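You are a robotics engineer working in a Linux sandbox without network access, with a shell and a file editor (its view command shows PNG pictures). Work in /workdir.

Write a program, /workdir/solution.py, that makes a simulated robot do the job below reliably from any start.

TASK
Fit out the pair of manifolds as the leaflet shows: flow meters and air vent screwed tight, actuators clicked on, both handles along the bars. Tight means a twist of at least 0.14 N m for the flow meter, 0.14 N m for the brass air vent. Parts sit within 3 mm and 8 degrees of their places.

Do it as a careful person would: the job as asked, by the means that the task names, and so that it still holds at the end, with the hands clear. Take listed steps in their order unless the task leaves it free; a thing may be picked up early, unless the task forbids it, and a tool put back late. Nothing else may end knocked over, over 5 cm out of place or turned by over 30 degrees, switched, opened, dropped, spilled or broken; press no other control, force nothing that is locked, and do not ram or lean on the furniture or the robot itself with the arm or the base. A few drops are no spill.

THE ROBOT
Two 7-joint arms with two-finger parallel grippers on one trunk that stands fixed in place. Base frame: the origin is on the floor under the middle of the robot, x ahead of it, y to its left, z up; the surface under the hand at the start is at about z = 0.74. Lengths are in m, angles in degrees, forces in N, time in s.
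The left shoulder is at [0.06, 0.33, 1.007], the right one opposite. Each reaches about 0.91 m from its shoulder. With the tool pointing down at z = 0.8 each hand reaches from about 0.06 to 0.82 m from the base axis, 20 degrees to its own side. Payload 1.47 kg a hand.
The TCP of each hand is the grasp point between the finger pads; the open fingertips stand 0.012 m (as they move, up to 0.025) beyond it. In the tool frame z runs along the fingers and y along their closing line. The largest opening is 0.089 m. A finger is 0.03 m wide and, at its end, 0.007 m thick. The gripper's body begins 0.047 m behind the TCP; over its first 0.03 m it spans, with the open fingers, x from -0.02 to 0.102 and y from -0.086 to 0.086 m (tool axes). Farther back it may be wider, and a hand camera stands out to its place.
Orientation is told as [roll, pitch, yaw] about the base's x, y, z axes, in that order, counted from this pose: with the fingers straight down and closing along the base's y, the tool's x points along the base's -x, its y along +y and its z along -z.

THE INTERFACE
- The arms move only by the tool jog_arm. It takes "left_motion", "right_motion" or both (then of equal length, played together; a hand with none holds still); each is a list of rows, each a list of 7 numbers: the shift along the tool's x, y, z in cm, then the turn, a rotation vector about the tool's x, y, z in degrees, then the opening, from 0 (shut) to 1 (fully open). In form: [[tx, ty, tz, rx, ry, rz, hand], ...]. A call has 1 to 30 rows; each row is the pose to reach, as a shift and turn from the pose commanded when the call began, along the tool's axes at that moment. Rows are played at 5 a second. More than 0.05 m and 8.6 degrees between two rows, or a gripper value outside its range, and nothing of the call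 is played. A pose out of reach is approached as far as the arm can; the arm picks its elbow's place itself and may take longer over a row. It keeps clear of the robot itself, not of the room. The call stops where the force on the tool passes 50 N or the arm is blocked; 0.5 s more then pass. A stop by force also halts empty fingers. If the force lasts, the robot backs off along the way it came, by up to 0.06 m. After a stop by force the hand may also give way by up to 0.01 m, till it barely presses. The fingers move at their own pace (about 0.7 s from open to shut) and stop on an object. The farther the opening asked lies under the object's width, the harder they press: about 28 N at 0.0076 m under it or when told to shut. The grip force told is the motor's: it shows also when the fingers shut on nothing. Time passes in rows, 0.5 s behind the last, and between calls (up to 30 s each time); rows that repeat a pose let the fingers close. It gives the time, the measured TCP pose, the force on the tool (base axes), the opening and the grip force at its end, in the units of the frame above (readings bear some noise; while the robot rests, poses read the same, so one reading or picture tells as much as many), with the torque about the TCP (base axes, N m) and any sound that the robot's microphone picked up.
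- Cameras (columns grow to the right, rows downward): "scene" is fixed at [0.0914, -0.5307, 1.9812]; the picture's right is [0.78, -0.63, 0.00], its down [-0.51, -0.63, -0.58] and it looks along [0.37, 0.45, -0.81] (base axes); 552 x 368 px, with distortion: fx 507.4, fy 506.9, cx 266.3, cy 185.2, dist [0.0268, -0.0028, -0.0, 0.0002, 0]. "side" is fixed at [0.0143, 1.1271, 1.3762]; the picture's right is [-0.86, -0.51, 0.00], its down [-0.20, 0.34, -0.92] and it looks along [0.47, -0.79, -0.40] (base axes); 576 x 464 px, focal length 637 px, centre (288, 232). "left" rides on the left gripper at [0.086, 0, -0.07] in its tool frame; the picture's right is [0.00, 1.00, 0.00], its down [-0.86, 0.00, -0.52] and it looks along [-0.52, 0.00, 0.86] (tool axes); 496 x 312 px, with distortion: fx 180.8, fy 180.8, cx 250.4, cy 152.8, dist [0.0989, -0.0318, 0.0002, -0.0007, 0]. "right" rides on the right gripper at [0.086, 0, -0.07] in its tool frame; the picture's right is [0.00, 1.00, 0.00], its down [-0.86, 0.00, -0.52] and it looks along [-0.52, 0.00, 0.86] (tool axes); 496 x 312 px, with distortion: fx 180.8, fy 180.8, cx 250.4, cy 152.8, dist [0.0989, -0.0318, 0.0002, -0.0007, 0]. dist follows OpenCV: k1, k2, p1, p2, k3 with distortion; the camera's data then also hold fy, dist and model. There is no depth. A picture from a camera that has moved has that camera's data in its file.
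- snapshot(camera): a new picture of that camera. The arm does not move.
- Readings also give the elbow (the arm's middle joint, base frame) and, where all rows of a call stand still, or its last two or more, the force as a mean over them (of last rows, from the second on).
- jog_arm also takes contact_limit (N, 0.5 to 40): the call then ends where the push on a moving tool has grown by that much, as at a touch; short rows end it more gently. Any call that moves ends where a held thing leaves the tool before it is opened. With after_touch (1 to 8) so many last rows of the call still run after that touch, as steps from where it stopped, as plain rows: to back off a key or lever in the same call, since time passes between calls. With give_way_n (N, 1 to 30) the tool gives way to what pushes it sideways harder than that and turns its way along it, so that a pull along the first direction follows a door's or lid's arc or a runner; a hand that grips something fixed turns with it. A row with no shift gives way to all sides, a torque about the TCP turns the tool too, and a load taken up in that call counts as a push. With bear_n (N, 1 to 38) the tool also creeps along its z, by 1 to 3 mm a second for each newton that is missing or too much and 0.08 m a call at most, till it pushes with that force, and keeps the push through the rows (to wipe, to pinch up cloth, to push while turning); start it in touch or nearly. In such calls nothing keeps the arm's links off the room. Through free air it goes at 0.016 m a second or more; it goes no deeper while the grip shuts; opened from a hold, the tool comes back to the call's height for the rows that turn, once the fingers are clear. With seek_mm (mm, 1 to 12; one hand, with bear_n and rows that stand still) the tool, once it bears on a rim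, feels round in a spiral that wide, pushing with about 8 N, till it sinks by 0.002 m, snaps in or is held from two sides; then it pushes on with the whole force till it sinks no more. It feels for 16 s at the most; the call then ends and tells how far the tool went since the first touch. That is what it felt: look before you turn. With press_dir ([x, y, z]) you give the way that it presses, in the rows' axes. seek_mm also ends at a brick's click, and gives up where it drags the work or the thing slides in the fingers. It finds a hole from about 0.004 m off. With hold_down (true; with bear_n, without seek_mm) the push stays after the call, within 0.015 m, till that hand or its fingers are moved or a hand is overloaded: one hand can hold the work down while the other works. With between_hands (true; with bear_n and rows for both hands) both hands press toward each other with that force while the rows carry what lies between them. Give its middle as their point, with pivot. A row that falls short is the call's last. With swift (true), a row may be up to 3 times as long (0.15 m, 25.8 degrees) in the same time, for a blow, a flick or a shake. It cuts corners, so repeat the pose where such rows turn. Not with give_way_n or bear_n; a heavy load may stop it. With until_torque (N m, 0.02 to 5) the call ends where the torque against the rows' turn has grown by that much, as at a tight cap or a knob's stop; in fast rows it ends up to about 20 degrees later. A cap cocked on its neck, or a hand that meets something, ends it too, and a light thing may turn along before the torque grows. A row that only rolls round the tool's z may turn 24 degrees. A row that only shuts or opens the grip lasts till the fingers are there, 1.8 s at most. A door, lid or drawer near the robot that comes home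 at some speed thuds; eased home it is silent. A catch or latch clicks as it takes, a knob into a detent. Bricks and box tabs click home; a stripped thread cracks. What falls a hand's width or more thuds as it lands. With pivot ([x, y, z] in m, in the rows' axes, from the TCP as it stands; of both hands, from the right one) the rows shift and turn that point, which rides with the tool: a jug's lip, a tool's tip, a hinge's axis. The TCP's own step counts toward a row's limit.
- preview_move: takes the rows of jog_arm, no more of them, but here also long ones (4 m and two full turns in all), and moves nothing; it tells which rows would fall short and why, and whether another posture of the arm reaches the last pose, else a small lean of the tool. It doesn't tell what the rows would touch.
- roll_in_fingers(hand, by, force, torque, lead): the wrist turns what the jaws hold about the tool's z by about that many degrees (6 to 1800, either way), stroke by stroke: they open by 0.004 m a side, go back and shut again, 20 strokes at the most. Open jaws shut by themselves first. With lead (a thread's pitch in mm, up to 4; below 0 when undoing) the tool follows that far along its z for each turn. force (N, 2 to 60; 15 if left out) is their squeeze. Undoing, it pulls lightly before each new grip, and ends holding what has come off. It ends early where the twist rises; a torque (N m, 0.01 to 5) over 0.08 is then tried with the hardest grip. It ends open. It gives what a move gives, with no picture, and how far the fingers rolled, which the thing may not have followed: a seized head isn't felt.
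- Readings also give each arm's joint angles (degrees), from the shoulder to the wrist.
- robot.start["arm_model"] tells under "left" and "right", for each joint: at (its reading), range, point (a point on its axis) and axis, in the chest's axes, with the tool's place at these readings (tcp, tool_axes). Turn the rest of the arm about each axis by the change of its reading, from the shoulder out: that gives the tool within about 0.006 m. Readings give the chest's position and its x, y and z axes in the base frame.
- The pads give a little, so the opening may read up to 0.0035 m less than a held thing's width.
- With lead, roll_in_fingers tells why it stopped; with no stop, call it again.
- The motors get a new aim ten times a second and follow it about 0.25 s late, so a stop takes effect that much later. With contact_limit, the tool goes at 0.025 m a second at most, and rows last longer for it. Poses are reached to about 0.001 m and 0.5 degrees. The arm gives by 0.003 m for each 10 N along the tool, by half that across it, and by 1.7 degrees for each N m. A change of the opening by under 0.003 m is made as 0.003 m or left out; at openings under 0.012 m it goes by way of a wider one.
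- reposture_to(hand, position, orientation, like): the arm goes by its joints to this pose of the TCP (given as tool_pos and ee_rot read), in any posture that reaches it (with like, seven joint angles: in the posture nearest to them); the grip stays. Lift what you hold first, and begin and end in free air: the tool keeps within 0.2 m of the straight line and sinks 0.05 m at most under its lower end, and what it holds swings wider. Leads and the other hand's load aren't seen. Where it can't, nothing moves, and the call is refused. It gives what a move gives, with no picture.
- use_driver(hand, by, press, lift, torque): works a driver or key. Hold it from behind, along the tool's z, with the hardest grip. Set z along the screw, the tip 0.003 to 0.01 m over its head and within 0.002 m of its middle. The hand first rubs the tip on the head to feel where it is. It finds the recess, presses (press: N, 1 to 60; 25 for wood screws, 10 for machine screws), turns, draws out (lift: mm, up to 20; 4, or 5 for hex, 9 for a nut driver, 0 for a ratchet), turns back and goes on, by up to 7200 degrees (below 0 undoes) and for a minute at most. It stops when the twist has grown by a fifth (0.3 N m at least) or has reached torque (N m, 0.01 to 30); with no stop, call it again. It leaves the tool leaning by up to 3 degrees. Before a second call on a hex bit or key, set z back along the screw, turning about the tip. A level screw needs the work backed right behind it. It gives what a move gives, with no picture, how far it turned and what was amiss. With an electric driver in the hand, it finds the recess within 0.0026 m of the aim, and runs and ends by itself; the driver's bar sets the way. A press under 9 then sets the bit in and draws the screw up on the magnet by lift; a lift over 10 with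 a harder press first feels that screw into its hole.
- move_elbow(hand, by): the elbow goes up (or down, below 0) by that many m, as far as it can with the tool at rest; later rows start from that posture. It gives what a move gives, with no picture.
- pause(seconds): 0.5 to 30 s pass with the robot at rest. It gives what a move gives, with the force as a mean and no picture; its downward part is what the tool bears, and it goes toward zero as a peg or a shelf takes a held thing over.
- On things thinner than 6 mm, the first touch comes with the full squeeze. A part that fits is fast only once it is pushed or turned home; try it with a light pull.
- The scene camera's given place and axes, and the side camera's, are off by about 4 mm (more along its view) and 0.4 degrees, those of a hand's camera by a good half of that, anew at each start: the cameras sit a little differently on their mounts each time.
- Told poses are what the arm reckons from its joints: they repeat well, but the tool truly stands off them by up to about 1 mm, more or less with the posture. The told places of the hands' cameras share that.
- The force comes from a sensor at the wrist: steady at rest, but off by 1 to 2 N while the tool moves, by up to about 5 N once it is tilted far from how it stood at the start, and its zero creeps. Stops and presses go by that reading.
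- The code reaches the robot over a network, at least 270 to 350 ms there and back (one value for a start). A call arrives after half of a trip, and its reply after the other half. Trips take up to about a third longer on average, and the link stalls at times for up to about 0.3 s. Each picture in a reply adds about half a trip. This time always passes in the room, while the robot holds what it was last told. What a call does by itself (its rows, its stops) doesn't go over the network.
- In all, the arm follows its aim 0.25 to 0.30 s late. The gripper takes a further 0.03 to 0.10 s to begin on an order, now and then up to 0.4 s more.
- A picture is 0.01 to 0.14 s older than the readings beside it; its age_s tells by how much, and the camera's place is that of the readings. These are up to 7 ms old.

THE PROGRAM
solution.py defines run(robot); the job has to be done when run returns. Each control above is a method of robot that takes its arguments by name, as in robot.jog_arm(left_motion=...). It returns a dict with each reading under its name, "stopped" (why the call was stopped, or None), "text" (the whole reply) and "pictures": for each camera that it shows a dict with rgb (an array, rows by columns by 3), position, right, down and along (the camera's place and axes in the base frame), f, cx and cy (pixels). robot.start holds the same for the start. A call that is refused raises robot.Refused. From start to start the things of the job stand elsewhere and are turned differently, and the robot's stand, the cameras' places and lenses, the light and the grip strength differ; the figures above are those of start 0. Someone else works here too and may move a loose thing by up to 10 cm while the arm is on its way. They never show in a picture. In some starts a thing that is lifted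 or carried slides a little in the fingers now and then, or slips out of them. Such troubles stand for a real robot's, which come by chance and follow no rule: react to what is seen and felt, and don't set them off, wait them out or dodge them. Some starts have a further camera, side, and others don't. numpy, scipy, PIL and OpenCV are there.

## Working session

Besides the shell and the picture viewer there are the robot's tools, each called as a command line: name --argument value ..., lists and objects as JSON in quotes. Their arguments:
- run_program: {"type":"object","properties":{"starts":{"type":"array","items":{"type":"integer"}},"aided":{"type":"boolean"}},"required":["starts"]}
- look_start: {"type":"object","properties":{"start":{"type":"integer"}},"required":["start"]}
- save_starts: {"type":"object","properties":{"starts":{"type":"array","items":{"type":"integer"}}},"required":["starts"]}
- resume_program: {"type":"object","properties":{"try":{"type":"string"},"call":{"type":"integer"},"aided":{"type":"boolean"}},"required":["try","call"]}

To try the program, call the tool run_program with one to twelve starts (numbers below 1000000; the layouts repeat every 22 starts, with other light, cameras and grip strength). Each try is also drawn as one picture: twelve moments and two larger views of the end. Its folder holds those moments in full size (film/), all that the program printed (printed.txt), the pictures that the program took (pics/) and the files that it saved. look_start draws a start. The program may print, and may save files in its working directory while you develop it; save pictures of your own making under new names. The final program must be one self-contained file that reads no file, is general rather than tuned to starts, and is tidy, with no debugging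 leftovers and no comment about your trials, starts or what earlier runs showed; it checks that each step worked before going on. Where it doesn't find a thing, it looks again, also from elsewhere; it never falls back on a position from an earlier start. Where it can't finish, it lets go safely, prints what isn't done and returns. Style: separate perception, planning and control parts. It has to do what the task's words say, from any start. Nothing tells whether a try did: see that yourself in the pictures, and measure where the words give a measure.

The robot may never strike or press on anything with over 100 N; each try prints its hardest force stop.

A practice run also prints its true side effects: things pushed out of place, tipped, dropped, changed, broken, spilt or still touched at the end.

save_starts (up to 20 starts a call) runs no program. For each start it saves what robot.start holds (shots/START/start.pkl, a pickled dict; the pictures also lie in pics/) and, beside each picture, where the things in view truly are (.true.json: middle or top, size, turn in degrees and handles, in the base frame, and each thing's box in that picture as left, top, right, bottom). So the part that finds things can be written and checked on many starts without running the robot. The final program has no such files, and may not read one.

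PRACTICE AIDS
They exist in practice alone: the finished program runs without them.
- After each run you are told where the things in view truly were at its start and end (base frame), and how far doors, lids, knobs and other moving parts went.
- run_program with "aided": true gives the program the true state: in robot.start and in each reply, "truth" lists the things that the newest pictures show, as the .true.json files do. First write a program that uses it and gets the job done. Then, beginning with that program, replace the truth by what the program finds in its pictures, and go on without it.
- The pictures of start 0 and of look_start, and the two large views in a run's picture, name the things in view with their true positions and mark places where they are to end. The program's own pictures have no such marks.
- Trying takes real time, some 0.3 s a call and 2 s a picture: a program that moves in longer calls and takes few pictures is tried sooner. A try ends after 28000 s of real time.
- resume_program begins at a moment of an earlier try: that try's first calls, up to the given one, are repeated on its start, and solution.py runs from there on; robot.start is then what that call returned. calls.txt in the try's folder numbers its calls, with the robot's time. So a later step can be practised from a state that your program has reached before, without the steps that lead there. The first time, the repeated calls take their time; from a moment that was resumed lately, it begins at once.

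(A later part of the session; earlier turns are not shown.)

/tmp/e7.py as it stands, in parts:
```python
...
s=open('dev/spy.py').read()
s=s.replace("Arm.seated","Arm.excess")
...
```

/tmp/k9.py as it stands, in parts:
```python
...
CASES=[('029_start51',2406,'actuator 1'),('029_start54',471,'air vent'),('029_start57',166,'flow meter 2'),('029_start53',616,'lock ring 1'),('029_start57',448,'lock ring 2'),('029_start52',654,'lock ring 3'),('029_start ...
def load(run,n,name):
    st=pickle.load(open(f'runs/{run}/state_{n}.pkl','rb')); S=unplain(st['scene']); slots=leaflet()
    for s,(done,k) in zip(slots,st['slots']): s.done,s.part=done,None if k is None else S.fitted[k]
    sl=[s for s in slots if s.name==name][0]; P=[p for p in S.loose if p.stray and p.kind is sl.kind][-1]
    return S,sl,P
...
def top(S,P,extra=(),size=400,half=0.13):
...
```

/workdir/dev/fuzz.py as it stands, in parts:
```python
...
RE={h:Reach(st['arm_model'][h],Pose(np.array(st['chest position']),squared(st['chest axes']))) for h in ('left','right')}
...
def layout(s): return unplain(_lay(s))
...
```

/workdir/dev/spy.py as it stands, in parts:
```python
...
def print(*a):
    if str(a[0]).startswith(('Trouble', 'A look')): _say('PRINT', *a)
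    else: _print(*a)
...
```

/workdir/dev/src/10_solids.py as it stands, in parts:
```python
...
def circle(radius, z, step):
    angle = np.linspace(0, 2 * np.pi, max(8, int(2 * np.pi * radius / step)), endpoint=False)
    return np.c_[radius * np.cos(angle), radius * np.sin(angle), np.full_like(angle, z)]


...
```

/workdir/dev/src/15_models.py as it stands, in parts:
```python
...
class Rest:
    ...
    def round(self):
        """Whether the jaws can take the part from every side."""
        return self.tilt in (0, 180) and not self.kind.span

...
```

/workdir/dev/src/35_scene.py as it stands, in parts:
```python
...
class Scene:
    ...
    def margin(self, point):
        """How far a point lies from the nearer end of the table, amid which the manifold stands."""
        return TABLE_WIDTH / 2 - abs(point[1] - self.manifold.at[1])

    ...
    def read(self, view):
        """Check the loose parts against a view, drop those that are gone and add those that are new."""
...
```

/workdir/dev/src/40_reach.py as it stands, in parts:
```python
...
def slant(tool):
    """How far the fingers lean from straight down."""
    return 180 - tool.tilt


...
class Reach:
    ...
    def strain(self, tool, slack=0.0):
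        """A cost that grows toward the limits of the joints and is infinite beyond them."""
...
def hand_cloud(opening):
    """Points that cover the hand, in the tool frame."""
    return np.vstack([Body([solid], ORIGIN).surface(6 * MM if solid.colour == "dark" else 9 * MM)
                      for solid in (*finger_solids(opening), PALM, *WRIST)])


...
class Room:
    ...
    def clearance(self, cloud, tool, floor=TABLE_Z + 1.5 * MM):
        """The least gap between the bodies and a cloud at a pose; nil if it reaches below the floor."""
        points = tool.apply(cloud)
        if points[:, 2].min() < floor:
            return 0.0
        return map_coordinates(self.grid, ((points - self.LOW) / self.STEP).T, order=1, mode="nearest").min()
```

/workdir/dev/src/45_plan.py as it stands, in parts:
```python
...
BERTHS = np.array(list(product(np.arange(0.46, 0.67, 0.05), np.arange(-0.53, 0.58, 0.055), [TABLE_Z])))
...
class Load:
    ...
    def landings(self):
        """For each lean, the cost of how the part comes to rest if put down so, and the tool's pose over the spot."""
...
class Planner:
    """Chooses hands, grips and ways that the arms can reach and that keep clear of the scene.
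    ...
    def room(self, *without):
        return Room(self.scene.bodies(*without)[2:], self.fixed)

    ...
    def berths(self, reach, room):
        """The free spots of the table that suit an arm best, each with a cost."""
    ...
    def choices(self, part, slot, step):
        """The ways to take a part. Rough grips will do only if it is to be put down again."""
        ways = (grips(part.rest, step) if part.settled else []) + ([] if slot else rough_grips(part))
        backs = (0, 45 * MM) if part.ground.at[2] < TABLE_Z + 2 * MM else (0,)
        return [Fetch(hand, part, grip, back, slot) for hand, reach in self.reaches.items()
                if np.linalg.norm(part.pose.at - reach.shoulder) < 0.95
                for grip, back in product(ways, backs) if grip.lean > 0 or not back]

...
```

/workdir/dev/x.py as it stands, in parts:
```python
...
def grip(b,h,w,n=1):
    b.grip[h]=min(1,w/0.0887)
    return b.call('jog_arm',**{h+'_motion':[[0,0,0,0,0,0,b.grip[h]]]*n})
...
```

```bash
cd /workdir; cat dev/src/00_head.py dev/src/35_scene.py dev/src/38_closeups.py
```

```text
"""Fit out a pair of heating manifolds as their leaflet shows.

The file has five parts: shapes (what the things look like), perception,
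planning, control and the job itself. Lengths are in metres and angles in
degrees unless a name says otherwise.
"""
from dataclasses import dataclass, field, replace
from functools import cached_property, lru_cache, partial
from itertools import combinations, product

import cv2
import numpy as np
from scipy.ndimage import map_coordinates
from scipy.optimize import least_squares
from scipy.spatial.transform import Rotation

MM = 0.001
TABLE_Z, TABLE_WIDTH = 0.74, 1.2
UP = np.array([0.0, 0.0, 1.0])
TOOL_DOWN = np.diag([-1.0, 1.0, -1.0])


def turn_about(vector):
    """Rotation matrix of a rotation vector."""
    return cv2.Rodrigues(np.radians(np.asarray(vector, float)))[0]


def turn(axis, degrees):
    """Rotation matrix about the coordinate axis x, y or z."""
    return turn_about([degrees * (axis == name) for name in "xyz"])


def turn_vector(matrix):
    return Rotation.from_matrix(matrix).as_rotvec(degrees=True)


def squared(columns):
    """The rotation matrix nearest to three roughly perpendicular unit vectors."""
    u, _, vt = np.linalg.svd(np.array(columns, float).T)
    return u @ vt


def wrap(degrees, period=360.0):
    """The equivalent angle that lies nearest to zero."""
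    return (degrees + period / 2) % period - period / 2


def bearing(vector):
    """Direction of a vector seen from above."""
    return float(np.degrees(np.arctan2(vector[1], vector[0])))


@dataclass(frozen=True)
class Pose:
    """A rigid placement: an origin and a matrix whose columns are the axes."""
    at: np.ndarray
    axes: np.ndarray = field(default_factory=lambda: np.eye(3))

    @staticmethod
    def upright(x, y, z, yaw=0.0):
        return Pose(np.array([x, y, z], float), turn("z", yaw))

    def apply(self, points):
        return np.asarray(points) @ self.axes.T + self.at

    def local(self, points):
        return (np.asarray(points) - self.at) @ self.axes

    def __matmul__(self, other):
        return Pose(self.apply(other.at), self.axes @ other.axes)

    def inverse(self):
        return Pose(-self.at @ self.axes, self.axes.T)

    def moved(self, shift):
        return Pose(self.at + np.asarray(shift), self.axes)

    def spun(self, rotation, about):
        """This pose after a rotation about a point, both in the outer frame."""
        return Pose(about + rotation @ (self.at - about), rotation @ self.axes)

    def raised(self, height):
        return self.moved(UP * height)

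    def near(self, other, distance, degrees):
        change = self.inverse() @ other
        return np.linalg.norm(change.at) < distance and np.linalg.norm(turn_vector(change.axes)) < degrees

    @property
    def yaw(self):
        return bearing(self.axes[:, 0])

    @property
    def tilt(self):
        return float(np.degrees(np.arccos(np.clip(self.axes[2, 2], -1, 1))))


ORIGIN = Pose(np.zeros(3))



PERCHED, ASKEW = 4.5 * MM, 5.5


class Scene:
    """All that is known of where things are.

    Once it is upset, a missing part may lie anyhow and anywhere. checked are
    the places that have been looked at closely for such a part.
    """

    def __init__(self, manifold):
        self.manifold, self.rack = manifold, None
        self.loose, self.fitted = [], []
        self.looks, self.unread = 0, []
        self.upset, self.checked = False, []

    def furniture(self):
        bodies = [Body(MANIFOLD, self.manifold), Body(LEAFLET_STAND, self.manifold)]
        return bodies + ([Body(RACK, self.rack)] if self.rack else [])

    def bodies(self, *without):
        return self.furniture() + [part.body for part in self.fitted + self.loose if part not in without]

    def missing(self, kind):
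        return kind.count - sum(part.kind is kind for part in self.fitted + self.loose)

    def lacking(self):
        return [kind for kind in KINDS if self.missing(kind) > 0]

    def margin(self, point):
        """How far a point lies from the nearer end of the table, amid which the manifold stands."""
        return TABLE_WIDTH / 2 - abs(point[1] - self.manifold.at[1])

    def sits(self, part, slot):
        """Whether a part rests in a slot, turned the right way."""
        offset, period = (self.manifold @ slot.place).inverse() @ part.pose, part.kind.period
        return (np.hypot(*offset.at[:2]) < 3 * MM and -PERCHED < offset.at[2] < slot.rest + PERCHED and offset.tilt < 8
                and not (period and abs(wrap(offset.yaw, period)) > ASKEW))

    def update(self, view):
        """Take in a view. It is put by while the rack is unknown, since that tells how high many parts stand."""
        rack = spot_rack(view, self.furniture()[:2])
        if rack and (self.rack is None or np.linalg.norm(rack.at - self.rack.at) > 15 * MM):
            self.rack, self.loose = rack, [part for part in self.loose if part.stray or not part.kind.holes]
        self.unread.append(view)
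        while self.rack and self.unread:
            self.read(self.unread.pop(0))

    def read(self, view):
        """Check the loose parts against a view, drop those that are gone and add those that are new."""
        self.looks += 1
        self.upset = self.upset and bool(self.lacking() or any(part.stray for part in self.loose))
        sketch = Sketch(view, self.furniture() + [part.body for part in self.fitted])
        for part in sorted(self.loose, key=lambda part: np.linalg.norm(part.middle - view.eye)):
            if self.follow(part, sketch):
                sketch.add(part.body)
            else:
                self.loose.remove(part)
        if not self.upset:
            self.discover(sketch)

    def discover(self, sketch):
        """Add the parts that stand in the rack or on the table."""
        holes = {tuple(way * np.array(hole)) for kind in KINDS for hole in kind.holes for way in (-1, 1)}
        for hole in sorted(holes, key=lambda hole: np.linalg.norm(self.in_rack(hole).at - sketch.eye)):
            self.admit(sketch, self.guess_in_rack(sketch, hole))
        for colour in ("blue", "red") * 2:
            kinds = [kind for kind in KINDS if kind.colour == colour and not kind.holes]
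            for pixel in sketch.blobs(colour):
                self.admit(sketch, [match for kind in kinds for match in guess_on_table(sketch, kind, pixel)])

    def follow(self, part, sketch):
        """Measure a known part anew where the view allows it. False if the view shows that it is gone."""
        match = sketch.judge(part)
        if np.linalg.norm(part.middle - sketch.eye) > SIGHT or match.shown < 0.6:
            return True
        found, share = self.measure([sketch.view], part, part)
        if share < 0.6:
            slid = self.measure([sketch.view], sketch.slide(part, 10 * MM), part)
            found, share = max((found, share), slid, key=lambda measured: measured[1])
        if share < (0.3 if match.agreement > 0.4 and match.novelty > 0.05 else 0.55):
            return False
        part.seen = self.looks
        moved = np.linalg.norm(found.pose.at - part.pose.at) > 3 * MM
        if share > 0.45 and match.shown > 0.8 and (moved or found.range < 1.15 * part.range):
            part.pose, part.range = found.pose, found.range
        return True

    def measure(self, views, guess, *without):
        """A resting part with its place and its turn refined, and the share of its outline that fits."""
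        slack = (4, 4, 0.1, 0.1, 0.1, 0.1 if guess.rest.round else 8)
        pose, share = refine(views, guess.body, Pose(guess.middle), slack, self.bodies(*without))
        part = Part(guess.kind, pose, np.linalg.norm(guess.middle - views[0].eye), self.looks)
        part.pose = read_dial(views, part)
        return part, share

    def in_rack(self, hole):
        return self.rack @ Pose(np.array([*hole, RACK_TOP - RACK_HOLE]) * MM)

    def guess_in_rack(self, sketch, hole):
        """The matches of the missing parts that may stand in a hole of the rack, which may be turned either way."""
        pose = self.in_rack(hole)
        if any(np.linalg.norm(part.pose.at - pose.at) < 15 * MM for part in self.loose):
            return []
        kinds = [kind for kind in self.lacking() if hole in kind.holes or (-hole[0], -hole[1]) in kind.holes]
        return [sketch.judge(Part(kind, pose)) for kind in kinds]

    def admit(self, sketch, matches):
        """Add the part that fits best by its colours and its outline, if one fits at all."""
        options = []
        for match in sorted(matches, key=lambda match: -match.gain)[:5]:
            if match.shown > 0.7 and match.agreement > 0.3 and np.linalg.norm(match.part.middle - sketch.eye) < SIGHT:
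                part, share = self.measure([sketch.view], match.part)
                plain = match.agreement > 0.45 and match.novelty > 0.12 and match.spill < 0.25
                if share > (0.45 if plain else 0.7):
                    options.append((share * max(match.gain, 1), part))
        if not options:
            return
        part = max(options, key=lambda option: option[0])[1]
        if self.missing(part.kind) <= 0:
            unseen = [other for other in self.loose if other.kind is part.kind and other.seen < self.looks]
            if not unseen:
                return
            self.loose.remove(min(unseen, key=lambda other: np.linalg.norm(other.pose.at - part.pose.at)))
        self.loose.append(part)
        sketch.add(part.body)

    def leads(self, view):
        """The places at which a view shows something like a missing part, the likeliest first."""
        sketch, fits = Sketch(view, self.bodies()), []
        for kind in self.lacking():
            for pixel in (pixel for colour in {rest.colour for rest in kind.rests} for pixel in sketch.blobs(colour)):
                place = sketch.before(pixel, 15 * MM)
                if np.linalg.norm(place - sketch.eye) < SIGHT and self.margin(place) > 0:
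                    fits.append(fit_colours([sketch], kind, place, attitudes(kind, 45), 20 * MM)[0])
        return [part.centre for gain, part in sorted(fits, key=lambda fit: -fit[0]) if gain > LEAST_GAIN]

    def locate(self, views, place):
        """Add the missing part that several views show near a place, however it lies, but not inside other things."""
        others = self.bodies()
        self.checked.append(place)
        sketches, options = [Sketch(view, others) for view in views], []
        for gain, guess in (fit for kind in self.lacking() for fit in fit_pose(sketches, kind, place)):
            if gain > LEAST_GAIN * len(views):
                pose, share = refine(views, guess.body, Pose(guess.centre), (2, 2, 2, 6, 6, 6), others)
                gaps = np.min([body.distance(pose.apply(guess.kind.points)) for body in others], axis=0)
                if share > 0.6 and (gaps < -2 * MM).mean() < 0.23:
                    options.append((share * gain ** 0.5, Part(guess.kind, pose)))
        if not options:
            return
        part = max(options, key=lambda option: option[0])[1]
        if part.settled:
            drop = part.ground.at[2] - TABLE_Z
            part.pose = part.ground.raised(-drop if drop < 3 * MM else 0) @ part.rest.pose
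            part, _ = self.measure(views, part)
        self.loose.append(replace(part, stray=True))


def guess_on_table(sketch, kind, pixel):
    """The two best matches of a part that stands on the table so as to show at a pixel."""
    mark = kind.rests[0].mark
    middle = sketch.on_level(pixel, TABLE_Z + mark[2])
    if np.linalg.norm(middle - sketch.eye) > SIGHT:
        return []
    parts = [Part(kind, Pose(middle - mark, turn("z", yaw))) for yaw in range(0, 180 if kind.span else 1, 15)]
    matches = [sketch.judge(sketch.slide(sketch.slide(part, 20 * MM), 5 * MM)) for part in parts]
    return sorted(matches, key=lambda match: -match.gain)[:2]


@lru_cache(maxsize=None)
def attitudes(kind, step):
    """Rotations, about so many degrees apart, that show a part in all the ways in which it may lie."""
    return [turn("z", yaw) @ turn("y", tilt) @ turn("z", roll)
            for tilt in range(0, min(max(kind.tilts) + 40, 180) + 1, step)
            for yaw in np.linspace(0, 360, max(1, round(360 / step * np.sin(np.radians(tilt)))), endpoint=False)
            for roll in range(0, 180 if kind.span else 1, max(step, 30))]


def fit_colours(sketches, kind, centre, rotations, reach):
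    """For each rotation, the gain and the part where it explains most within reach of a centre; the best first."""
    fits = []
    for axes in rotations:
        part = Part(kind, Pose(centre - axes @ kind.centre, axes))
        lowest = part.pose.apply(kind.points)[:, 2].min()
        shifts = LATTICE * reach + UP * max(0.0, TABLE_Z - lowest)
        shifts = shifts[lowest + shifts[:, 2] > TABLE_Z - 3 * MM]
        gains = sum(sketch.gains(part, shifts) for sketch in sketches)
        fits.append((gains.max(), Part(kind, part.pose.moved(shifts[gains.argmax()]))))
    return sorted(fits, key=lambda fit: -fit[0])


def fit_pose(sketches, kind, place):
    """The poses near a place that explain the colours of several views best, each as a gain and a part."""
    fits = fit_colours(sketches, kind, place, attitudes(kind, 18), 28 * MM)[:10]
    for degrees, reach in ((9, 6 * MM), (4, 3 * MM)):
        steps = (0, -degrees, degrees)
        nudges = [turn_about(vector) for vector in product(steps, steps, steps if kind.span else (0,))]
        fits = [fit_colours(sketches, kind, part.centre, [part.pose.axes @ nudge for nudge in nudges], reach)[0]
                for _, part in fits]
    return fits


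def read_dial(views, part):
    """A part's pose; if a view faces a dial on it, turned about its axis so that x points to the dial's top."""
    def facing(view):
        sight = part.pose.local(view.eye) - UP * DIAL_HEIGHT
        return sight[2] / np.linalg.norm(sight)

    view = max(views, key=facing)
    if part.kind.period != 360 or facing(view) < 0.4:
        return part.pose
    angles = np.arange(360)
    spokes = np.array([turn("z", angle)[:, 0] for angle in angles])[:, None] * np.arange(3, 10)[:, None] * MM
    shades = sample(view.image, view.project(part.pose.apply(spokes + UP * DIAL_HEIGHT))).mean(1)
    other = 0 if part.kind.colour == "blue" else 2
    shades = cv2.GaussianBlur(np.tile(shades[:, [1, other]].mean(1), 3)[None], (0, 0), 4.5).reshape(3, -1)[1]
    return part.pose @ Pose.upright(0, 0, 0, angles[shades.argmin()] - NEEDLE)

def sight_resting(view, part, others):
    """The pose of a part that rests between the fingers, or None if the view shows that it is not there."""
    if not view.shows(part.body, others):
        return part.pose
    slack = (2, 2, 0.1, 0.3, 0.3, 0.01 if part.rest.round else 4)
    pose, share = refine([view], part.body, Pose(part.middle), slack, others, (4, 3, 2, 1.5))
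    return pose if share > 0.33 else None


def sight_height(view, body, shifts, others):
    """The pose of a body that may be off by any of some heights in millimetres, or None if it is not there."""
    if not view.shows(body, others):
        return body.pose
    across = turn("z", bearing(view.tool.axes[:, 1]))
    options = []
    for shift in shifts:
        guess = Body(body.solids, body.pose.raised(shift * MM))
        frame = Pose(guess.corners().mean(0), across)
        pose, share = refine([view], guess, frame, (0.5, 0.5, 2, 1, 0.01, 0.01), others)
        options.append((share - 0.08 * bool(shift) - 0.002 * abs(shift), pose))
    share, pose = max(options, key=lambda option: option[0])
    return pose if share > 0.3 else None


def sight_fitted(view, part, others):
    """The pose of a part that has been put in its place, where it may sit too high, or None if it is not there."""
    pose = sight_height(view, part.body, np.arange(-2.5, 23, 2.5), others)
    if pose is None or Sketch(view, others).judge(Part(part.kind, pose)).novelty < -0.1:
        return None
    return read_dial([view], Part(part.kind, pose))


def sight_slot(view, scene, slot, *carried):
    """The manifold's pose as the outlines round one slot show it."""
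    near = [s for s in MANIFOLD if np.linalg.norm(s.pose.at[:2] - slot.place.at[:2]) < 75 * MM and s.edges]
    hiding = [Body([s for s in MANIFOLD if s not in near], scene.manifold), *scene.bodies()[1:], *carried]
    frame = scene.manifold @ slot.place
    pose, share = refine([view], Body(near, scene.manifold), frame, (1, 1, 0.1, 0.01, 0.01, 0.1), hiding)
    return pose if share > 0.3 else scene.manifold
```

```bash
cd /workdir; cat > /tmp/k10.py <<'EOF'
exec(open('/tmp/k9.py').read().split("if __name__")[0])
S,sl,P=load(*CASES[2]); PL=Planner(S,RE); room=PL.room(P); print(S.manifold.at,S.rack.at)
for h in RE: print(h,[(round(c,1),(s[:2]*1000).round().astype(int).tolist()) for c,s in PL.berths(RE[h],PL.room())])
k=0
for f in PL.choices(P,None,15):
    r=RE[f.hand]
    if r.strain(f.tool)<np.inf and room.clearance(hand_cloud(f.opening),f.tool)>0.008 and k<6:
        k+=1; L=f.load(f.tool); print(f.hand,f.grip.lean,f.grip.spin,[(round(c,1),round(slant(t)),round(t.at[2]*1000)) for c,t in sorted(L.landings(),key=lambda x:x[0])[:3]])
EOF
cat dev/fuzz.py | head -60; OMP_NUM_THREADS=1 python /tmp/k10.py
```

```text
"""fuzz.py first last : fallen parts against the planner"""
exec(open('/workdir/dev/lib.py').read())
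st=pickle.load(open('/workdir/shots/0/start.pkl','rb'))
RE={h:Reach(st['arm_model'][h],Pose(np.array(st['chest position']),squared(st['chest axes']))) for h in ('left','right')}
@lru_cache(maxsize=None)
def _lay(s):
    f=f'/tmp/lay{s}.pkl'
    if not os.path.exists(f):
        V,T,M=survey(22+s); P,R=true_parts(T); S=Scene(M); S.rack=R
        S.loose=[Part(k,p if k.period!=360 else p@Pose.upright(0,0,0,90)) if k.period else Part(k,Pose(p.at,M.axes)) for k,p in P]
        pickle.dump(plain(S),open(f,'wb'))
    return pickle.load(open(f,'rb'))
def layout(s): return unplain(_lay(s))
def true_load(f):
    L=f.load(f.tool)
    if not f.grip.doubt: return L
    p=f.part.pose; y=f.tool.axes[:,1]
    w=lambda a: np.ptp(p.spun(turn('z',a),f.part.centre).apply(L.kind.points)@y)
    a=0
    for _ in range(40):
        b=min((a,a-3,a+3),key=lambda a:round(w(a),4))
        if b==a: break
        a=b
    return Load(L.kind,f.tool.inverse()@p.spun(turn('z',a),f.part.centre),w(a))
class Player:
    def __init__(s,S):
        s.S=S; s.PL=Planner(S,RE); s.out=[]; s.at={h:r.home for h,r in RE.items()}; s.Q={h:r.home_joints for h,r in RE.items()}
    def go(s,h,goal,cloud):
        try: r=s.PL.route(h,s.Q[h],s.at[h],goal,cloud)
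        except Mishap as e: s.out.append('ROUTE!'); r=[goal]
        P=RE[h].postures(s.Q[h],*r); s.Q[h]=P[-1]; s.at[h]=goal
        if not all(map(RE[h].sound,P)): s.out.append(f'UNSOUND'); s.Q[h]=RE[h].postures(RE[h].home_joints,goal)[-1]
    def park(s,h): s.go(h,RE[h].home,hand_cloud(0.04)); s.Q[h]=RE[h].home_joints
    def fill(s,sl,only=None):
        S,PL,out,M=s.S,s.PL,s.out,s.S.manifold; PL.tried=[]
        for _ in range(6):
            t1=time.time(); parts=[p for p in S.loose if p.kind is sl.kind]
            f=PL.fetch(sl,[p for p in parts if p.stray] or parts); t1=time.time()-t1
            if f is None: out.append(f'NOWAY[{t1:.0f}s]'); return False
            if only or f.grip.lean>STEEP or slant(s.at[f.hand])>STEEP or max(abs(s.Q[f.hand][[2,4]]))>70: s.park(f.hand)
            s.go(f.hand,f.way()[-1],hand_cloud(f.opening))
            L=f.load(f.tool); PL.tried.append(f.tool); S.loose.remove(f.part); cl=np.vstack([hand_cloud(L.width),L.points])
            o=f'{sl.name[0]}{sl.name[-1]}:{f.hand[0]}{f.grip.lean}'+(f'+{f.grip.rise*1000:.0f}' if f.grip.rise>0.003 else '')+'b'*bool(f.back)+(f'R{f.grip.spin}' if f.grip.doubt else '')+(f'[{t1:.0f}s]' if t1>4 else '')
            if f.slot is None:
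                tl,c=PL.berthing(f.hand,L,PL.room()); s.go(f.hand,tl.raised(0.09),cl)
                p=Part(L.kind,tl@true_load(f).pose,stray=True); r=[r for r in L.kind.rests if r.tilt==L.kind.settles(p.pose.tilt)][0]
                if r.tilt==0 and L.kind.period==360: r=L.kind.rests[1]
                out.append(f'{o}>STAGE{"" if L.kind is sl.kind else L.kind.name}(l{slant(tl):.0f} t{p.pose.tilt:.0f}>{r.tilt})')
                g=r.ground(p.pose); p.pose=Pose(np.r_[g.at[:2],TABLE_Z],g.axes)@r.pose; S.loose.append(p); continue
            a,c=PL.seating(f.hand,L,sl,PL.room(sl.base and sl.base.part))
            tool=M@sl.place@Pose.upright(0,0,0,a)@L.pose.inverse()
            s.go(f.hand,tool.raised(sl.top+HOVER),cl); o+=f'>l{slant(tool):.0f}'*int(f.part.pose.tilt>5)
            f.part.pose=M@sl.place@Pose.upright(0,0,0,a); f.part.stray=False
            if not S.sits(f.part,sl): S.loose.append(f.part); out.append(o+'TURN'); continue
            sl.part=f.part; S.fitted.append(f.part)
            if only: s.park(f.hand)
            elif sl.fastening=='thread':
                h,tl,sw=PL.stance(sl,f.hand); o+=f'/{h[0]}{180-tl.tilt:.0f}x{sw}'; s.go(h,tl.raised(0.06),hand_cloud(f.opening))
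            elif sl.fastening=='click':
                h,tl=PL.pressing(f.part,f.hand); o+=f'/{h[0]}{180-tl.tilt:.0f}'*int(slant(tl)>1); s.go(h,tl.raised(HOVER),hand_cloud(0.0))
[0.60559768 0.1750712  0.74      ] [ 0.58271271 -0.1948545   0.74006803]
left []
right []
left 10 0 [(np.float64(19.1), 5, 29), (np.float64(19.4), 0, 29), (np.float64(19.5), 10, 29)]
left 10 0 [(np.float64(19.1), 5, 33), (np.float64(19.3), 10, 33), (np.float64(19.4), 0, 34)]
left 0 0 [(np.float64(20.3), 5, 28), (np.float64(20.4), 0, 27), (np.float64(20.4), 10, 29)]
left 0 0 [(np.float64(19.6), 15, 31), (np.float64(19.8), 20, 31), (np.float64(19.9), 10, 31)]
left 0 0 [(np.float64(20.4), 0, 27), (np.float64(20.4), 5, 28), (np.float64(20.6), 10, 29)]
left 0 0 [(np.float64(19.7), 15, 30), (np.float64(19.9), 10, 31), (np.float64(20.1), 5, 31)]
```

```bash
cd /workdir; cat dev/src/50_arm.py dev/src/40_reach.py
```

```text
# ======================================================================
# Control
# ======================================================================

TOUCH, BUMP, HARDEST_PULL, HARDEST_PUSH = 3.0, 7.0, 15.0, 45.0
PUSH_GIVE, SIDE_GIVE = 0.55 * MM, 0.25 * MM
HEADROOM = 10 * MM
RUN_DOWN, SNUG = 0.13, 0.21
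MOST_TURN = 2200


class Shifted(Mishap):
    """A part has moved in the fingers, which still hold it."""


class Lost(Mishap):
    """A part has gone astray at a place."""

    def __init__(self, kind, place, how):
        super().__init__(f"the {kind.name} {how}")
        self.kind, self.place = kind, place


class Link:
    """The robot's controls, its newest readings and whether it has heard something snap."""

    def __init__(self, robot):
        self.robot, self.readings, self.snapped = robot, dict(robot.start), False

    def call(self, control, **arguments):
        try:
            reply = getattr(self.robot, control)(**arguments)
        except self.robot.Refused as refusal:
            raise Mishap(f"{control} was refused: {refusal}") from refusal
        self.readings.update(reply)
        self.snapped |= any(line.startswith("heard") and "snap" in line for line in reply["text"].splitlines())
        return reply


class Arm:
    """One arm with its gripper and its camera.

    aim and width are the pose and the opening last asked of it, and load is what it holds.
    """

    def __init__(self, link, hand):
        self.link, self.hand = link, hand
        chest = Pose(np.array(link.readings["chest position"]), squared(link.readings["chest axes"]))
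        self.reach = Reach(link.readings["arm_model"][hand], chest)
        self.calibration = Calibration()
        self.aim, self.width, self.load = self.tool, OPEN, None

    def reading(self, name):
        return np.array(self.link.readings[f"{self.hand}_{name}"], float)

    @property
    def tool(self):
        axes = Rotation.from_euler("xyz", self.reading("ee_rot"), degrees=True).as_matrix() @ TOOL_DOWN
        return Pose(self.reading("tool_pos"), axes)

    @property
    def joints(self):
        return self.reading("joint angles")

    @property
    def opening(self):
        return float(self.reading("opening"))

    @property
    def force(self):
        return self.reading("ft_force")

    def twist(self, axis):
        """The torque against a clockwise turn about the vertical through a point."""
        return (self.reading("wrist_torque") + np.cross(self.tool.at - axis, self.force))[2]

    def holds(self, width):
        return -3 * MM < self.opening - width < 4.5 * MM

    def look(self):
        picture = self.link.call("snapshot", camera=self.hand)["pictures"][self.hand]
        return View(picture, self.opening, self.calibration)

    def go_home(self):
        self.link.call("reposture_to", hand=self.hand, position=self.reach.home.at.tolist(), orientation=[0, 0, 180],
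                       like=HOME_JOINTS)
        self.aim = self.tool

    def play(self, poses, widths=None, **options):
        """Go through poses and openings in one call. Returns why it stopped early, if it did."""
        widths = widths or [self.width] * len(poses)
        start, steps = self.aim, [self.aim.inverse() @ pose for pose in poses]
        rows = [np.r_[step.at * 100, turn_vector(step.axes), min(width / OPEN, 1)].tolist()
                for step, width in zip(steps, widths)]
        stopped = self.link.call("jog_arm", **{f"{self.hand}_motion": rows}, **options)["stopped"]
        self.aim, self.width = self.tool if stopped else poses[-1], widths[-1]
        if stopped and "row's line" in stopped:
            line = poses[-1].at - start.at
            share = (self.tool.at - start.at) @ line / (line @ line + 1e-12)
            self.aim = Pose(start.at + share * line, poses[-1].axes)
        if self.load and (abs(self.opening - self.load.width) > 5 * MM or "left the tool" in (stopped or "")):
            self.check_load()
        return stopped

    def check_load(self):
        """Let the fingers settle on what is left of a hold that has changed, and report it."""
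        load, self.load = self.load, None
        self.play([self.aim] * 4)
        if self.opening < 3 * MM:
            raise Lost(load.kind, self.tool.apply(load.pose.at), "slipped out of the fingers")
        self.load = replace(load, width=self.opening)
        raise Shifted(f"the {load.kind.name} has shifted in the fingers")

    def glide(self, goal, step, **options):
        """Go straight to a pose. Returns why it stopped early, if it did."""
        poses = self.reach.glide(self.aim, goal, step)
        for first in range(0, len(poses), 25):
            if stopped := self.play(poses[first:first + 25], **options):
                return stopped
        return None

    def arrived(self):
        """Whether the tool is at its aim. The aim is drawn toward the tool, all the way if it is far off."""
        shift, rotation = self.tool.at - self.aim.at, turn_vector(self.tool.axes @ self.aim.axes.T)
        near = np.linalg.norm(shift) < 2.2 * MM and np.linalg.norm(rotation) < 1.5
        share = 0.25 if near else 1.0
        self.aim = Pose(self.aim.at + share * shift, turn_about(share * rotation) @ self.aim.axes)
        return near

    def move(self, goal, step=ROW_SHIFT):
        """Go to a pose through free air; if that fails, go back."""
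        start, idle = self.aim, np.linalg.norm(self.force)
        for _ in range(3):
            stopped = self.glide(goal, step)
            if not stopped and self.arrived():
                return
            if stopped or np.linalg.norm(self.force) > idle + BUMP:
                break
        self.glide(start, step / 2)
        self.arrived()
        raise Mishap(f"the {self.hand} arm {stopped or 'does not reach its goal'}")

    def rise_to(self, pose):
        """Go straight up to the height of a pose."""
        if pose.at[2] > self.aim.at[2]:
            self.move(self.aim.raised(pose.at[2] - self.aim.at[2]), 12 * MM)

    def feel(self, goal, limit=TOUCH, step=1.25 * MM):
        """Go slowly toward a pose. True if a touch ended the move."""
        if np.linalg.norm(turn_vector(goal.axes @ self.aim.axes.T)) > 0.5:
            self.play([Pose(self.aim.at, goal.axes)])
        return bool(self.glide(goal, step, contact_limit=limit))

    def approach(self, goal, limit=BUMP):
        """Go slowly to a pose among things, none of which may be in the way."""
        if self.feel(goal, limit, 6 * MM):
            raise Mishap(f"the {self.hand} hand met something on its way")
        if not self.arrived():
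            self.move(goal)

    def set_fingers(self, width):
        if self.play([self.aim], [width]):
            self.play([self.aim], [width])

    def release(self):
        self.load = None
        self.set_fingers(self.opening + PLAY)

    def excess(self, rest):
        """How far the load is above a pose."""
        return self.tool.apply(self.load.pose.at)[2] - rest.at[2]

    def lower(self, rest, slot):
        """Let the load down toward its rest in a slot until it touches. False if it meets nothing there."""
        seated = rest @ self.load.pose.inverse()
        self.move(seated.raised(slot.top - slot.rest + HEADROOM))
        return self.feel(seated.raised(-5 * MM))

    def work_in(self, rest, slot):
        """Push a load that has caught on a rim toward its rest, and feel round for the way if it stays up."""
        self.feel(self.aim.raised(-self.excess(rest) - 5 * MM), slot.push)
        if self.excess(rest) > slot.leeway:
            self.play([self.aim] * 2, bear_n=slot.push, seek_mm=3.5, press_dir=(self.aim.axes.T @ -UP).tolist())
            self.aim = self.tool

    def lift_off(self):
        """Lift the load gently. False if it holds fast."""
        return not self.feel(self.aim.raised(15 * MM), HARDEST_PULL, 2.5 * MM)

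    def press(self):
        """Push down ever harder, giving way to the sides, until something snaps; then come back."""
        start, idle = self.aim, self.force
        for _ in range(20):
            margin = HARDEST_PUSH - np.linalg.norm(self.force)
            shift = [*(self.force - idle)[:2] * SIDE_GIVE, -min(4 * MM, margin * PUSH_GIVE)]
            if self.link.snapped or margin < 1 or self.play([self.aim.moved(shift)]):
                break
        self.play(self.reach.glide(self.aim, start, 8 * MM))

    def regrip(self, start, axis, width):
        """Let go, swing back about the vertical through a point to a pose, and take hold. Returns the idle twist."""
        back = [self.aim, *arc(start, axis, -turn_vector(self.aim.axes @ start.axes.T)[2], 0), start]
        if self.play(back, [width + PLAY] * len(back)):
            raise Mishap(f"the {self.hand} hand met something as it swung back")
        idle = self.twist(axis)
        self.set_fingers(0)
        if not self.holds(width):
            raise Mishap("the part is not between the fingers")
        return idle

    def snug(self, start, axis, sweep, idle):
        """Turn by small steps. True once the twist shows that the thread is tight."""
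        angle, twists = 0, [0.0]
        while angle < sweep:
            step = min(3 if twists[-1] > SNUG / 3 else 7, sweep - angle)
            self.play(arc(start, axis, angle, angle + step))
            angle += step
            twists.append(self.twist(axis) - idle)
            if min(twists[-2:]) > SNUG or twists[-1] > SNUG + 0.1:
                return True
        return min(twists[-8:]) > SNUG - 0.04

    def screw(self, start, axis, sweep, kind):
        """Turn a part clockwise, stroke by stroke, until it is tight."""
        for _ in range(MOST_TURN // sweep):
            self.regrip(start, axis, kind.width)
            if self.play(arc(start, axis, 0, sweep), until_torque=RUN_DOWN):
                if self.snug(start, axis, sweep, self.regrip(start, axis, kind.width)):
                    return
        raise Mishap(f"the {kind.name} does not come tight")


# ======================================================================
# Planning
# ======================================================================

ROW_SHIFT, ROW_TURN = 40 * MM, 8.3
STRETCH = (0.285, 0.638)
TWIST_RANGE, TWIST_BIAS = 169, 19
HOME_JOINTS = [0, -20, 0, 125, 0, 75, 0]


def attitude(heading, lean):
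    """Tool axes with the camera on the side of the heading and the fingers leaning that way."""
    return turn("z", heading) @ turn("y", -lean) @ np.diag([1.0, -1.0, -1.0])


def swing_and_heading(axes):
    """Split tool axes into the rotation vector that tilts an upright tool and that tool's heading."""
    x, y, z = axes[:, 2]
    out = np.hypot(x, y)
    swing = np.array([y, -x, 0]) / max(out, 1e-9) * np.degrees(np.arctan2(out, -z))
    return swing, bearing(turn_about(-swing) @ axes[:, 0])


def slant(tool):
    """How far the fingers lean from straight down."""
    return 180 - tool.tilt


def arc(start, axis, first, last):
    """Poses, a row apart, between two angles clockwise of a pose about the vertical through a point."""
    count = max(1, int(np.ceil(abs(last - first) / ROW_TURN)))
    return [start.spun(turn("z", -angle), axis) for angle in np.linspace(first, last, count + 1)[1:]]


class Reach:
    """Where one arm can put its tool, and in what posture. side is 1 for the left arm and -1 for the right one."""

    def __init__(self, model, chest):
        self.told, self.limits = np.array(model["at"]), np.array(model["range"])
        self.points, self.axes = chest.apply(model["point"]), np.array(model["axis"]) @ chest.axes.T
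        self.told_tool = chest @ Pose(np.array(model["tcp"]), squared(model["tool_axes"]))
        self.shoulder, self.side = self.points[0], np.sign(self.points[0, 1])
        self.home = Pose(np.array([0.42, 0.42 * self.side, 1.03]), attitude(0, 0))

    def chain(self, joints):
        """The tool's pose, a point on each joint's axis and those axes."""
        turns = Rotation.from_rotvec(self.axes * (joints - self.told)[:, None], degrees=True).as_matrix()
        moved, points, axes = ORIGIN, [], []
        for point, axis, rotation in zip(self.points, self.axes, turns):
            points.append(moved.apply(point))
            axes.append(moved.axes @ axis)
            moved = moved @ Pose(point - rotation @ point, rotation)
        return moved @ self.told_tool, np.array(points), np.array(axes)

    def follow(self, joints, poses):
        """The joint angles at each of some poses, which the arm reaches by the least change of its joints."""
        for pose in poses:
            tool, points, axes = self.chain(joints)
            slopes = np.vstack([np.cross(axes, tool.at - points).T, axes.T])
            miss = np.r_[pose.at - tool.at, cv2.Rodrigues(pose.axes @ tool.axes.T)[0][:, 0]]
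            joints = joints + np.degrees(slopes.T @ np.linalg.solve(slopes @ slopes.T + 1e-5 * np.eye(6), miss))
            yield joints

    def postures(self, joints, *corners):
        """The joint angles all along a glide through some poses."""
        poses = [self.chain(joints)[0]]
        for corner in corners:
            poses += [*self.glide(poses[-1], corner, 25 * MM), corner]
        return list(self.follow(joints, poses))

    @cached_property
    def home_joints(self):
        return self.postures(np.array(HOME_JOINTS, float), self.home)[-1]

    def sound(self, joints):
        """Whether a posture has the elbow bent, the wrist unflipped and room in the joints that bend."""
        room = np.minimum(joints - self.limits[:, 0], self.limits[:, 1] - joints)
        return joints[3] > 38 and abs(joints[4]) < 100 and room[1::2].min() > 4

    def forearm(self, joints):
        """The forearm's frame at the wrist: z along the axis that the wrist bends about, x toward the elbow."""
        _, points, axes = self.chain(joints)
        back = axes[4] * np.sign(axes[4] @ (points[3] - points[5]))
        return Pose(points[5], np.c_[back, np.cross(axes[5], back), axes[5]])

    def azimuth(self, point):
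        return bearing(point - self.shoulder)

    def twist(self, point, heading):
        """How far the wrist is wound. It goes farther toward the other arm, where the elbow swings out to help."""
        return wrap(heading - self.azimuth(point) + self.side * TWIST_BIAS) - self.side * TWIST_BIAS

    def stretch(self, tool):
        """The distance from the shoulder to the wrist."""
        pointing = tool.axes[:, 2]
        flange = tool.at - 0.247 * pointing - self.shoulder
        across = flange - (flange @ pointing) * pointing
        return np.linalg.norm(flange - 0.076 * across / np.linalg.norm(across))

    def strain(self, tool, slack=0.0):
        """A cost that grows toward the limits of the joints and is infinite beyond them."""
        stretch = self.stretch(tool)
        if not STRETCH[0] - 10 * slack < stretch < STRETCH[1] + slack:
            return np.inf
        swing, heading = swing_and_heading(tool.axes)
        twist = self.twist(tool.at, heading)
        if abs(twist + self.side * TWIST_BIAS) > TWIST_RANGE - np.linalg.norm(swing) / 2 + slack / MM:
            return np.inf
        return (twist / 150) ** 2 + 2 * ramp(stretch, 0.59, STRETCH[1]) ** 2

    def inward(self, tool, distance):
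        """A pose drawn level toward the shoulder."""
        return tool.moved(-distance * turn("z", self.azimuth(tool.at))[:, 0])

    def within(self, tool):
        """A pose, drawn in as far as it takes to reach it."""
        return self.inward(tool, 1.2 * max(0.0, self.stretch(tool) - STRETCH[1] + 10 * MM))

    def glide(self, start, goal, step=ROW_SHIFT):
        """Poses in a straight line, a row apart, along which the wrist does not wind up."""
        ends = []
        for tool in (start, goal):
            swing, heading = swing_and_heading(tool.axes)
            ends.append(np.r_[tool.at, swing, self.azimuth(tool.at) + self.twist(tool.at, heading)])
        change = ends[1] - ends[0]
        count = max(np.linalg.norm(change[:3]) / step, (np.linalg.norm(change[3:6]) + abs(change[6])) / ROW_TURN, 1)
        return [Pose(values[:3], turn_about(values[3:6]) @ attitude(values[6], 0))
                for values in np.linspace(*ends, int(np.ceil(count)) + 1)[1:]]


@lru_cache(maxsize=256)
def hand_cloud(opening):
    """Points that cover the hand, in the tool frame."""
    return np.vstack([Body([solid], ORIGIN).surface(6 * MM if solid.colour == "dark" else 9 * MM)
                      for solid in (*finger_solids(opening), PALM, *WRIST)])


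FOREARM_CLOUD = Body(FOREARM, ORIGIN).surface(12 * MM)


class Room:
    """The distance to the nearest body, kept on a grid for quick tests of clearance."""
    STEP, FAR = 4 * MM, 24 * MM
    LOW, HIGH = np.array([0.28, -0.72, TABLE_Z]), np.array([1.08, 0.82, 1.18])

    def __init__(self, bodies, base=None):
        shape = ((self.HIGH - self.LOW) / self.STEP).astype(int)
        self.grid = base.grid.copy() if base else np.full(shape, self.FAR, np.float32)
        for piece in (piece for body in bodies for piece in body.pieces()):
            corners = piece.corners()
            low, high = (np.clip((limit - self.LOW) / self.STEP + 1, 0, shape).astype(int)
                         for limit in (corners.min(0) - self.FAR, corners.max(0) + self.FAR))
            window = tuple(slice(a, b) for a, b in zip(low, high))
            nodes = np.moveaxis(np.mgrid[window], 0, -1) * self.STEP + self.LOW
            self.grid[window] = np.minimum(self.grid[window], piece.distance(nodes))

    def clearance(self, cloud, tool, floor=TABLE_Z + 1.5 * MM):
        """The least gap between the bodies and a cloud at a pose; nil if it reaches below the floor."""
        points = tool.apply(cloud)
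        if points[:, 2].min() < floor:
            return 0.0
        return map_coordinates(self.grid, ((points - self.LOW) / self.STEP).T, order=1, mode="nearest").min()
```

```bash
cd /workdir; cat > /tmp/k10.py <<'EOF'
exec(open('/tmp/k9.py').read().split("if __name__")[0])
S,sl,P=load(*CASES[2]); PL=Planner(S,RE)
class Q: pass
q=Q(); q.centre=np.array([0.62,0.1,0.74]); q.pose=P.pose; q.kind=P.kind
im=top(S,q,size=800,half=0.65)
for b in BERTHS: cv2.circle(im,(int((0.65-(b[1]-0.1))/1.3*800),int((0.65-(b[0]-0.62))/1.3*800)),2,(255,255,255) if S.margin(b)>0.12 else (0,0,0),-1)
cv2.imwrite('v/a.png',im[150:650])
EOF
OMP_NUM_THREADS=1 python /tmp/k10.py; ls shots | head -30; ls shots/35/pics 2>/dev/null
```

```text
0
1
10
11
12
13
14
15
16
17
18
19
2
20
21
3
4
5
6
7
8
9
```

View /workdir/v/a.png

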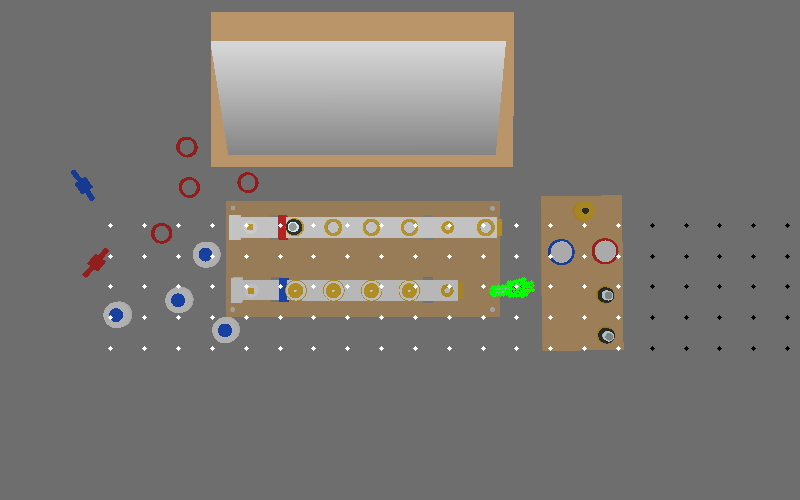

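```bash
cd /workdir; ls shots/13 shots/13/* | head -20; cat > /tmp/tb.py <<'EOF'
import pickle,cv2,numpy as np,json,glob
ims=[]
for s in (13,0,5,17):
    st=pickle.load(open(f'shots/{s}/start.pkl','rb')); p=st['pictures']['scene']
    xs=np.linspace(1.25,0.15,330); ys=np.linspace(0.95,-0.85,540)
    g=np.stack([*np.meshgrid(xs,ys,indexing='ij'),np.full((330,540),0.74)],-1)-np.array(p['position'])
    u=g@np.array(p['right'])/(g@np.array(p['along']))*p['f']+p['cx']; v=g@np.array(p['down'])/(g@np.array(p['along']))*p['f']+p['cy']
    im=cv2.remap(np.array(p['rgb'],np.uint8)[...,::-1].copy(),u.astype(np.float32),v.astype(np.float32),cv2.INTER_LINEAR)
    for x in (0.3,0.4,0.5): r=int((1.25-x)/1.1*330); cv2.line(im,(0,r),(20,r),(0,255,0),1); cv2.putText(im,str(x),(22,r+4),0,0.4,(0,255,0))
    for y in (-0.6,-0.4,0,0.6): c=int((0.95-y)/1.8*540); cv2.line(im,(c,310),(c,330),(0,255,0),1); cv2.putText(im,str(y),(c-10,305),0,0.4,(0,255,0))
    ims.append(im)
cv2.imwrite('v/a.png',np.vstack([np.hstack(ims[:2]),np.hstack(ims[2:])]))
EOF
python /tmp/tb.py
```

```text
shots/13/start.pkl

shots/13:
pics
start.pkl

shots/13/pics:
000_left.json
000_left.png
000_left.true.json
000_right.json
000_right.png
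000_right.true.json
000_scene.json
000_scene.png
000_scene.true.json
000_side.json
000_side.png
000_side.true.json
```

View /workdir/v/a.png

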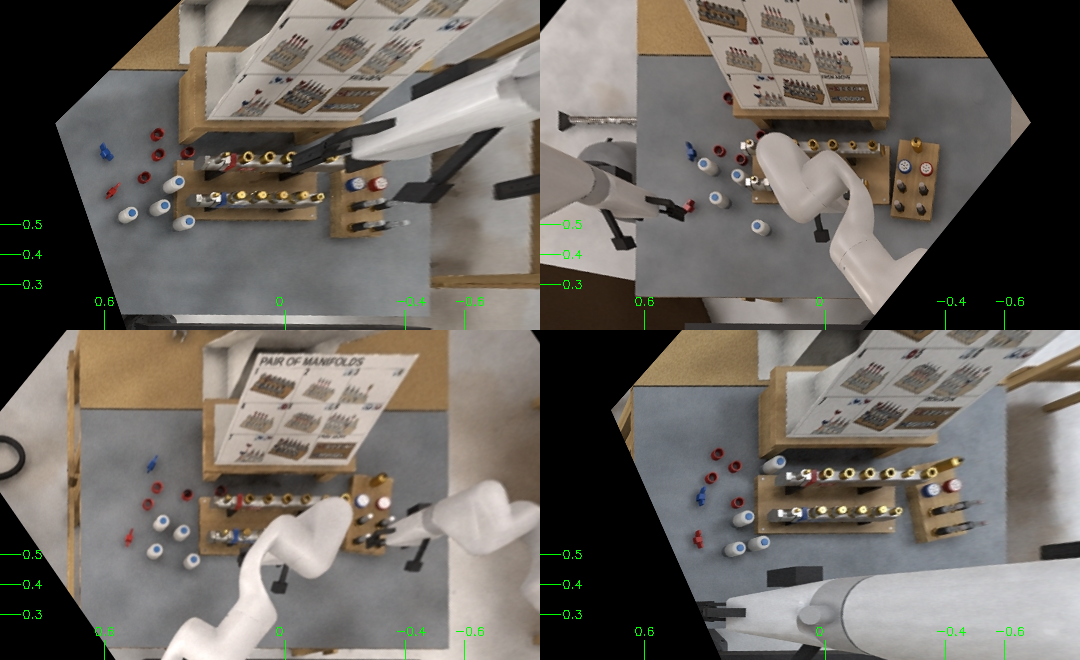

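```bash
cd /workdir; cat > /tmp/k11.py <<'EOF'
import sys; sys.argv=['x']
exec(open('/workdir/dev/fuzz.py').read())
for s in range(22):
    S=layout(s); print(s,(S.manifold.at*1000).round(),round(S.manifold.yaw,1),end=' | ')
EOF
OMP_NUM_THREADS=1 python /tmp/k11.py; echo; sed -n 60,120p dev/fuzz.py; grep -n "TABLE_WIDTH\|margin(" dev/src/*.py
```

```text
0 [655.  25. 740.] -0.2 | 1 [656.  26. 740.] -0.0 | 2 [654.  26. 740.] -0.0 | 3 [655.  25. 740.] -0.0 | 4 [656.  25. 740.] 0.0 | 5 [605.  75. 740.] 0.2 | 6 [655.  25. 740.] -0.0 | 7 [654.  25. 740.] 0.3 | 8 [655.  24. 740.] 0.5 | 9 [655.  25. 740.] -0.0 | 10 [655.  24. 740.] 0.2 | 11 [655.  26. 740.] 0.0 | 12 [606. -25. 740.] -0.1 | 13 [605. 176. 740.] -0.3 | 14 [655. 125. 740.] 0.1 | 15 [655.  25. 740.] -0.0 | 16 [655.  25. 740.] 0.2 | 17 [655.  25. 740.] 0.4 | 18 [605. -25. 740.] -0.2 | 19 [655.  25. 740.] 0.3 | 20 [655.  25. 740.] 0.2 | 21 [656.  25. 740.] -0.1 | 
                h,tl=PL.pressing(f.part,f.hand); o+=f'/{h[0]}{180-tl.tilt:.0f}'*int(slant(tl)>1); s.go(h,tl.raised(HOVER),hand_cloud(0.0))
            out.append(o); return True
        out.append('LOOP'); return False
def case(seed):
    rng=np.random.default_rng(seed); S=layout(seed%22); slots=leaflet(); k=rng.integers(len(slots)); M=S.manifold
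    for sl in slots[:k+1]:
        p=min((p for p in S.loose if p.kind is sl.kind),key=lambda p:p.pose.at[0]); S.loose.remove(p); origin=p.pose.at
        if sl is not slots[k]: p.pose=M@sl.place; sl.part=p; S.fitted.append(p)
    kind=sl.kind; rest=kind.rests[rng.integers(bool(kind.holes),len(kind.rests))]
    while True:
        xy=(origin+(M.apply(sl.place.at)-origin)*rng.uniform(0,1))[:2]+rng.normal(0,0.05,2); yaw=rng.uniform(0,360)
        for z in (0,BOARD_TOP*MM,RACK_TOP*MM):
            pose=Pose.upright(*xy,TABLE_Z+z,yaw)@rest.pose; pts=pose.apply(kind.points)
            under=Pose.upright(*xy,TABLE_Z+z-MM).at[None]
            if min(b.distance(pts).min() for b in S.bodies())>-1e-4 and (z==0 or min(b.distance(under).min() for b in S.furniture())<0): break
        else: continue
        break
    S.loose.append(Part(kind,pose,stray=True)); return S,sl,f'{kind.name} t{rest.tilt} at{(xy*1000).round().astype(int)} z{z*1000:.0f} y{yaw:.0f} M{(M.local(pose.at)[:2]*1000).round().astype(int)}'
if sys.argv[0].endswith('fuzz.py'):
    if sys.argv[1]=='normal':
        for s in eval(sys.argv[2]):
            t=time.time(); P=Player(layout(s))
            for sl in leaflet(): P.fill(sl)
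            print(s,'%.0fs'%(time.time()-t),*P.out,flush=True)
    else:
        for seed in eval(sys.argv[1]):
            S,sl,text=case(seed); P=Player(S); ok=P.fill(sl,True); print(seed,'ok  ' if ok else 'FAIL',text,*P.out,flush=True)
dev/src/00_head.py:18:TABLE_Z, TABLE_WIDTH = 0.74, 1.2
dev/src/35_scene.py:32:    def margin(self, point):
dev/src/35_scene.py:34:        return TABLE_WIDTH / 2 - abs(point[1] - self.manifold.at[1])
dev/src/35_scene.py:136:                if np.linalg.norm(place - sketch.eye) < SIGHT and self.margin(place) > 0:
dev/src/45_plan.py:251:            if not any(taken[:2]) and self.scene.margin(spot) > 0.12:
```

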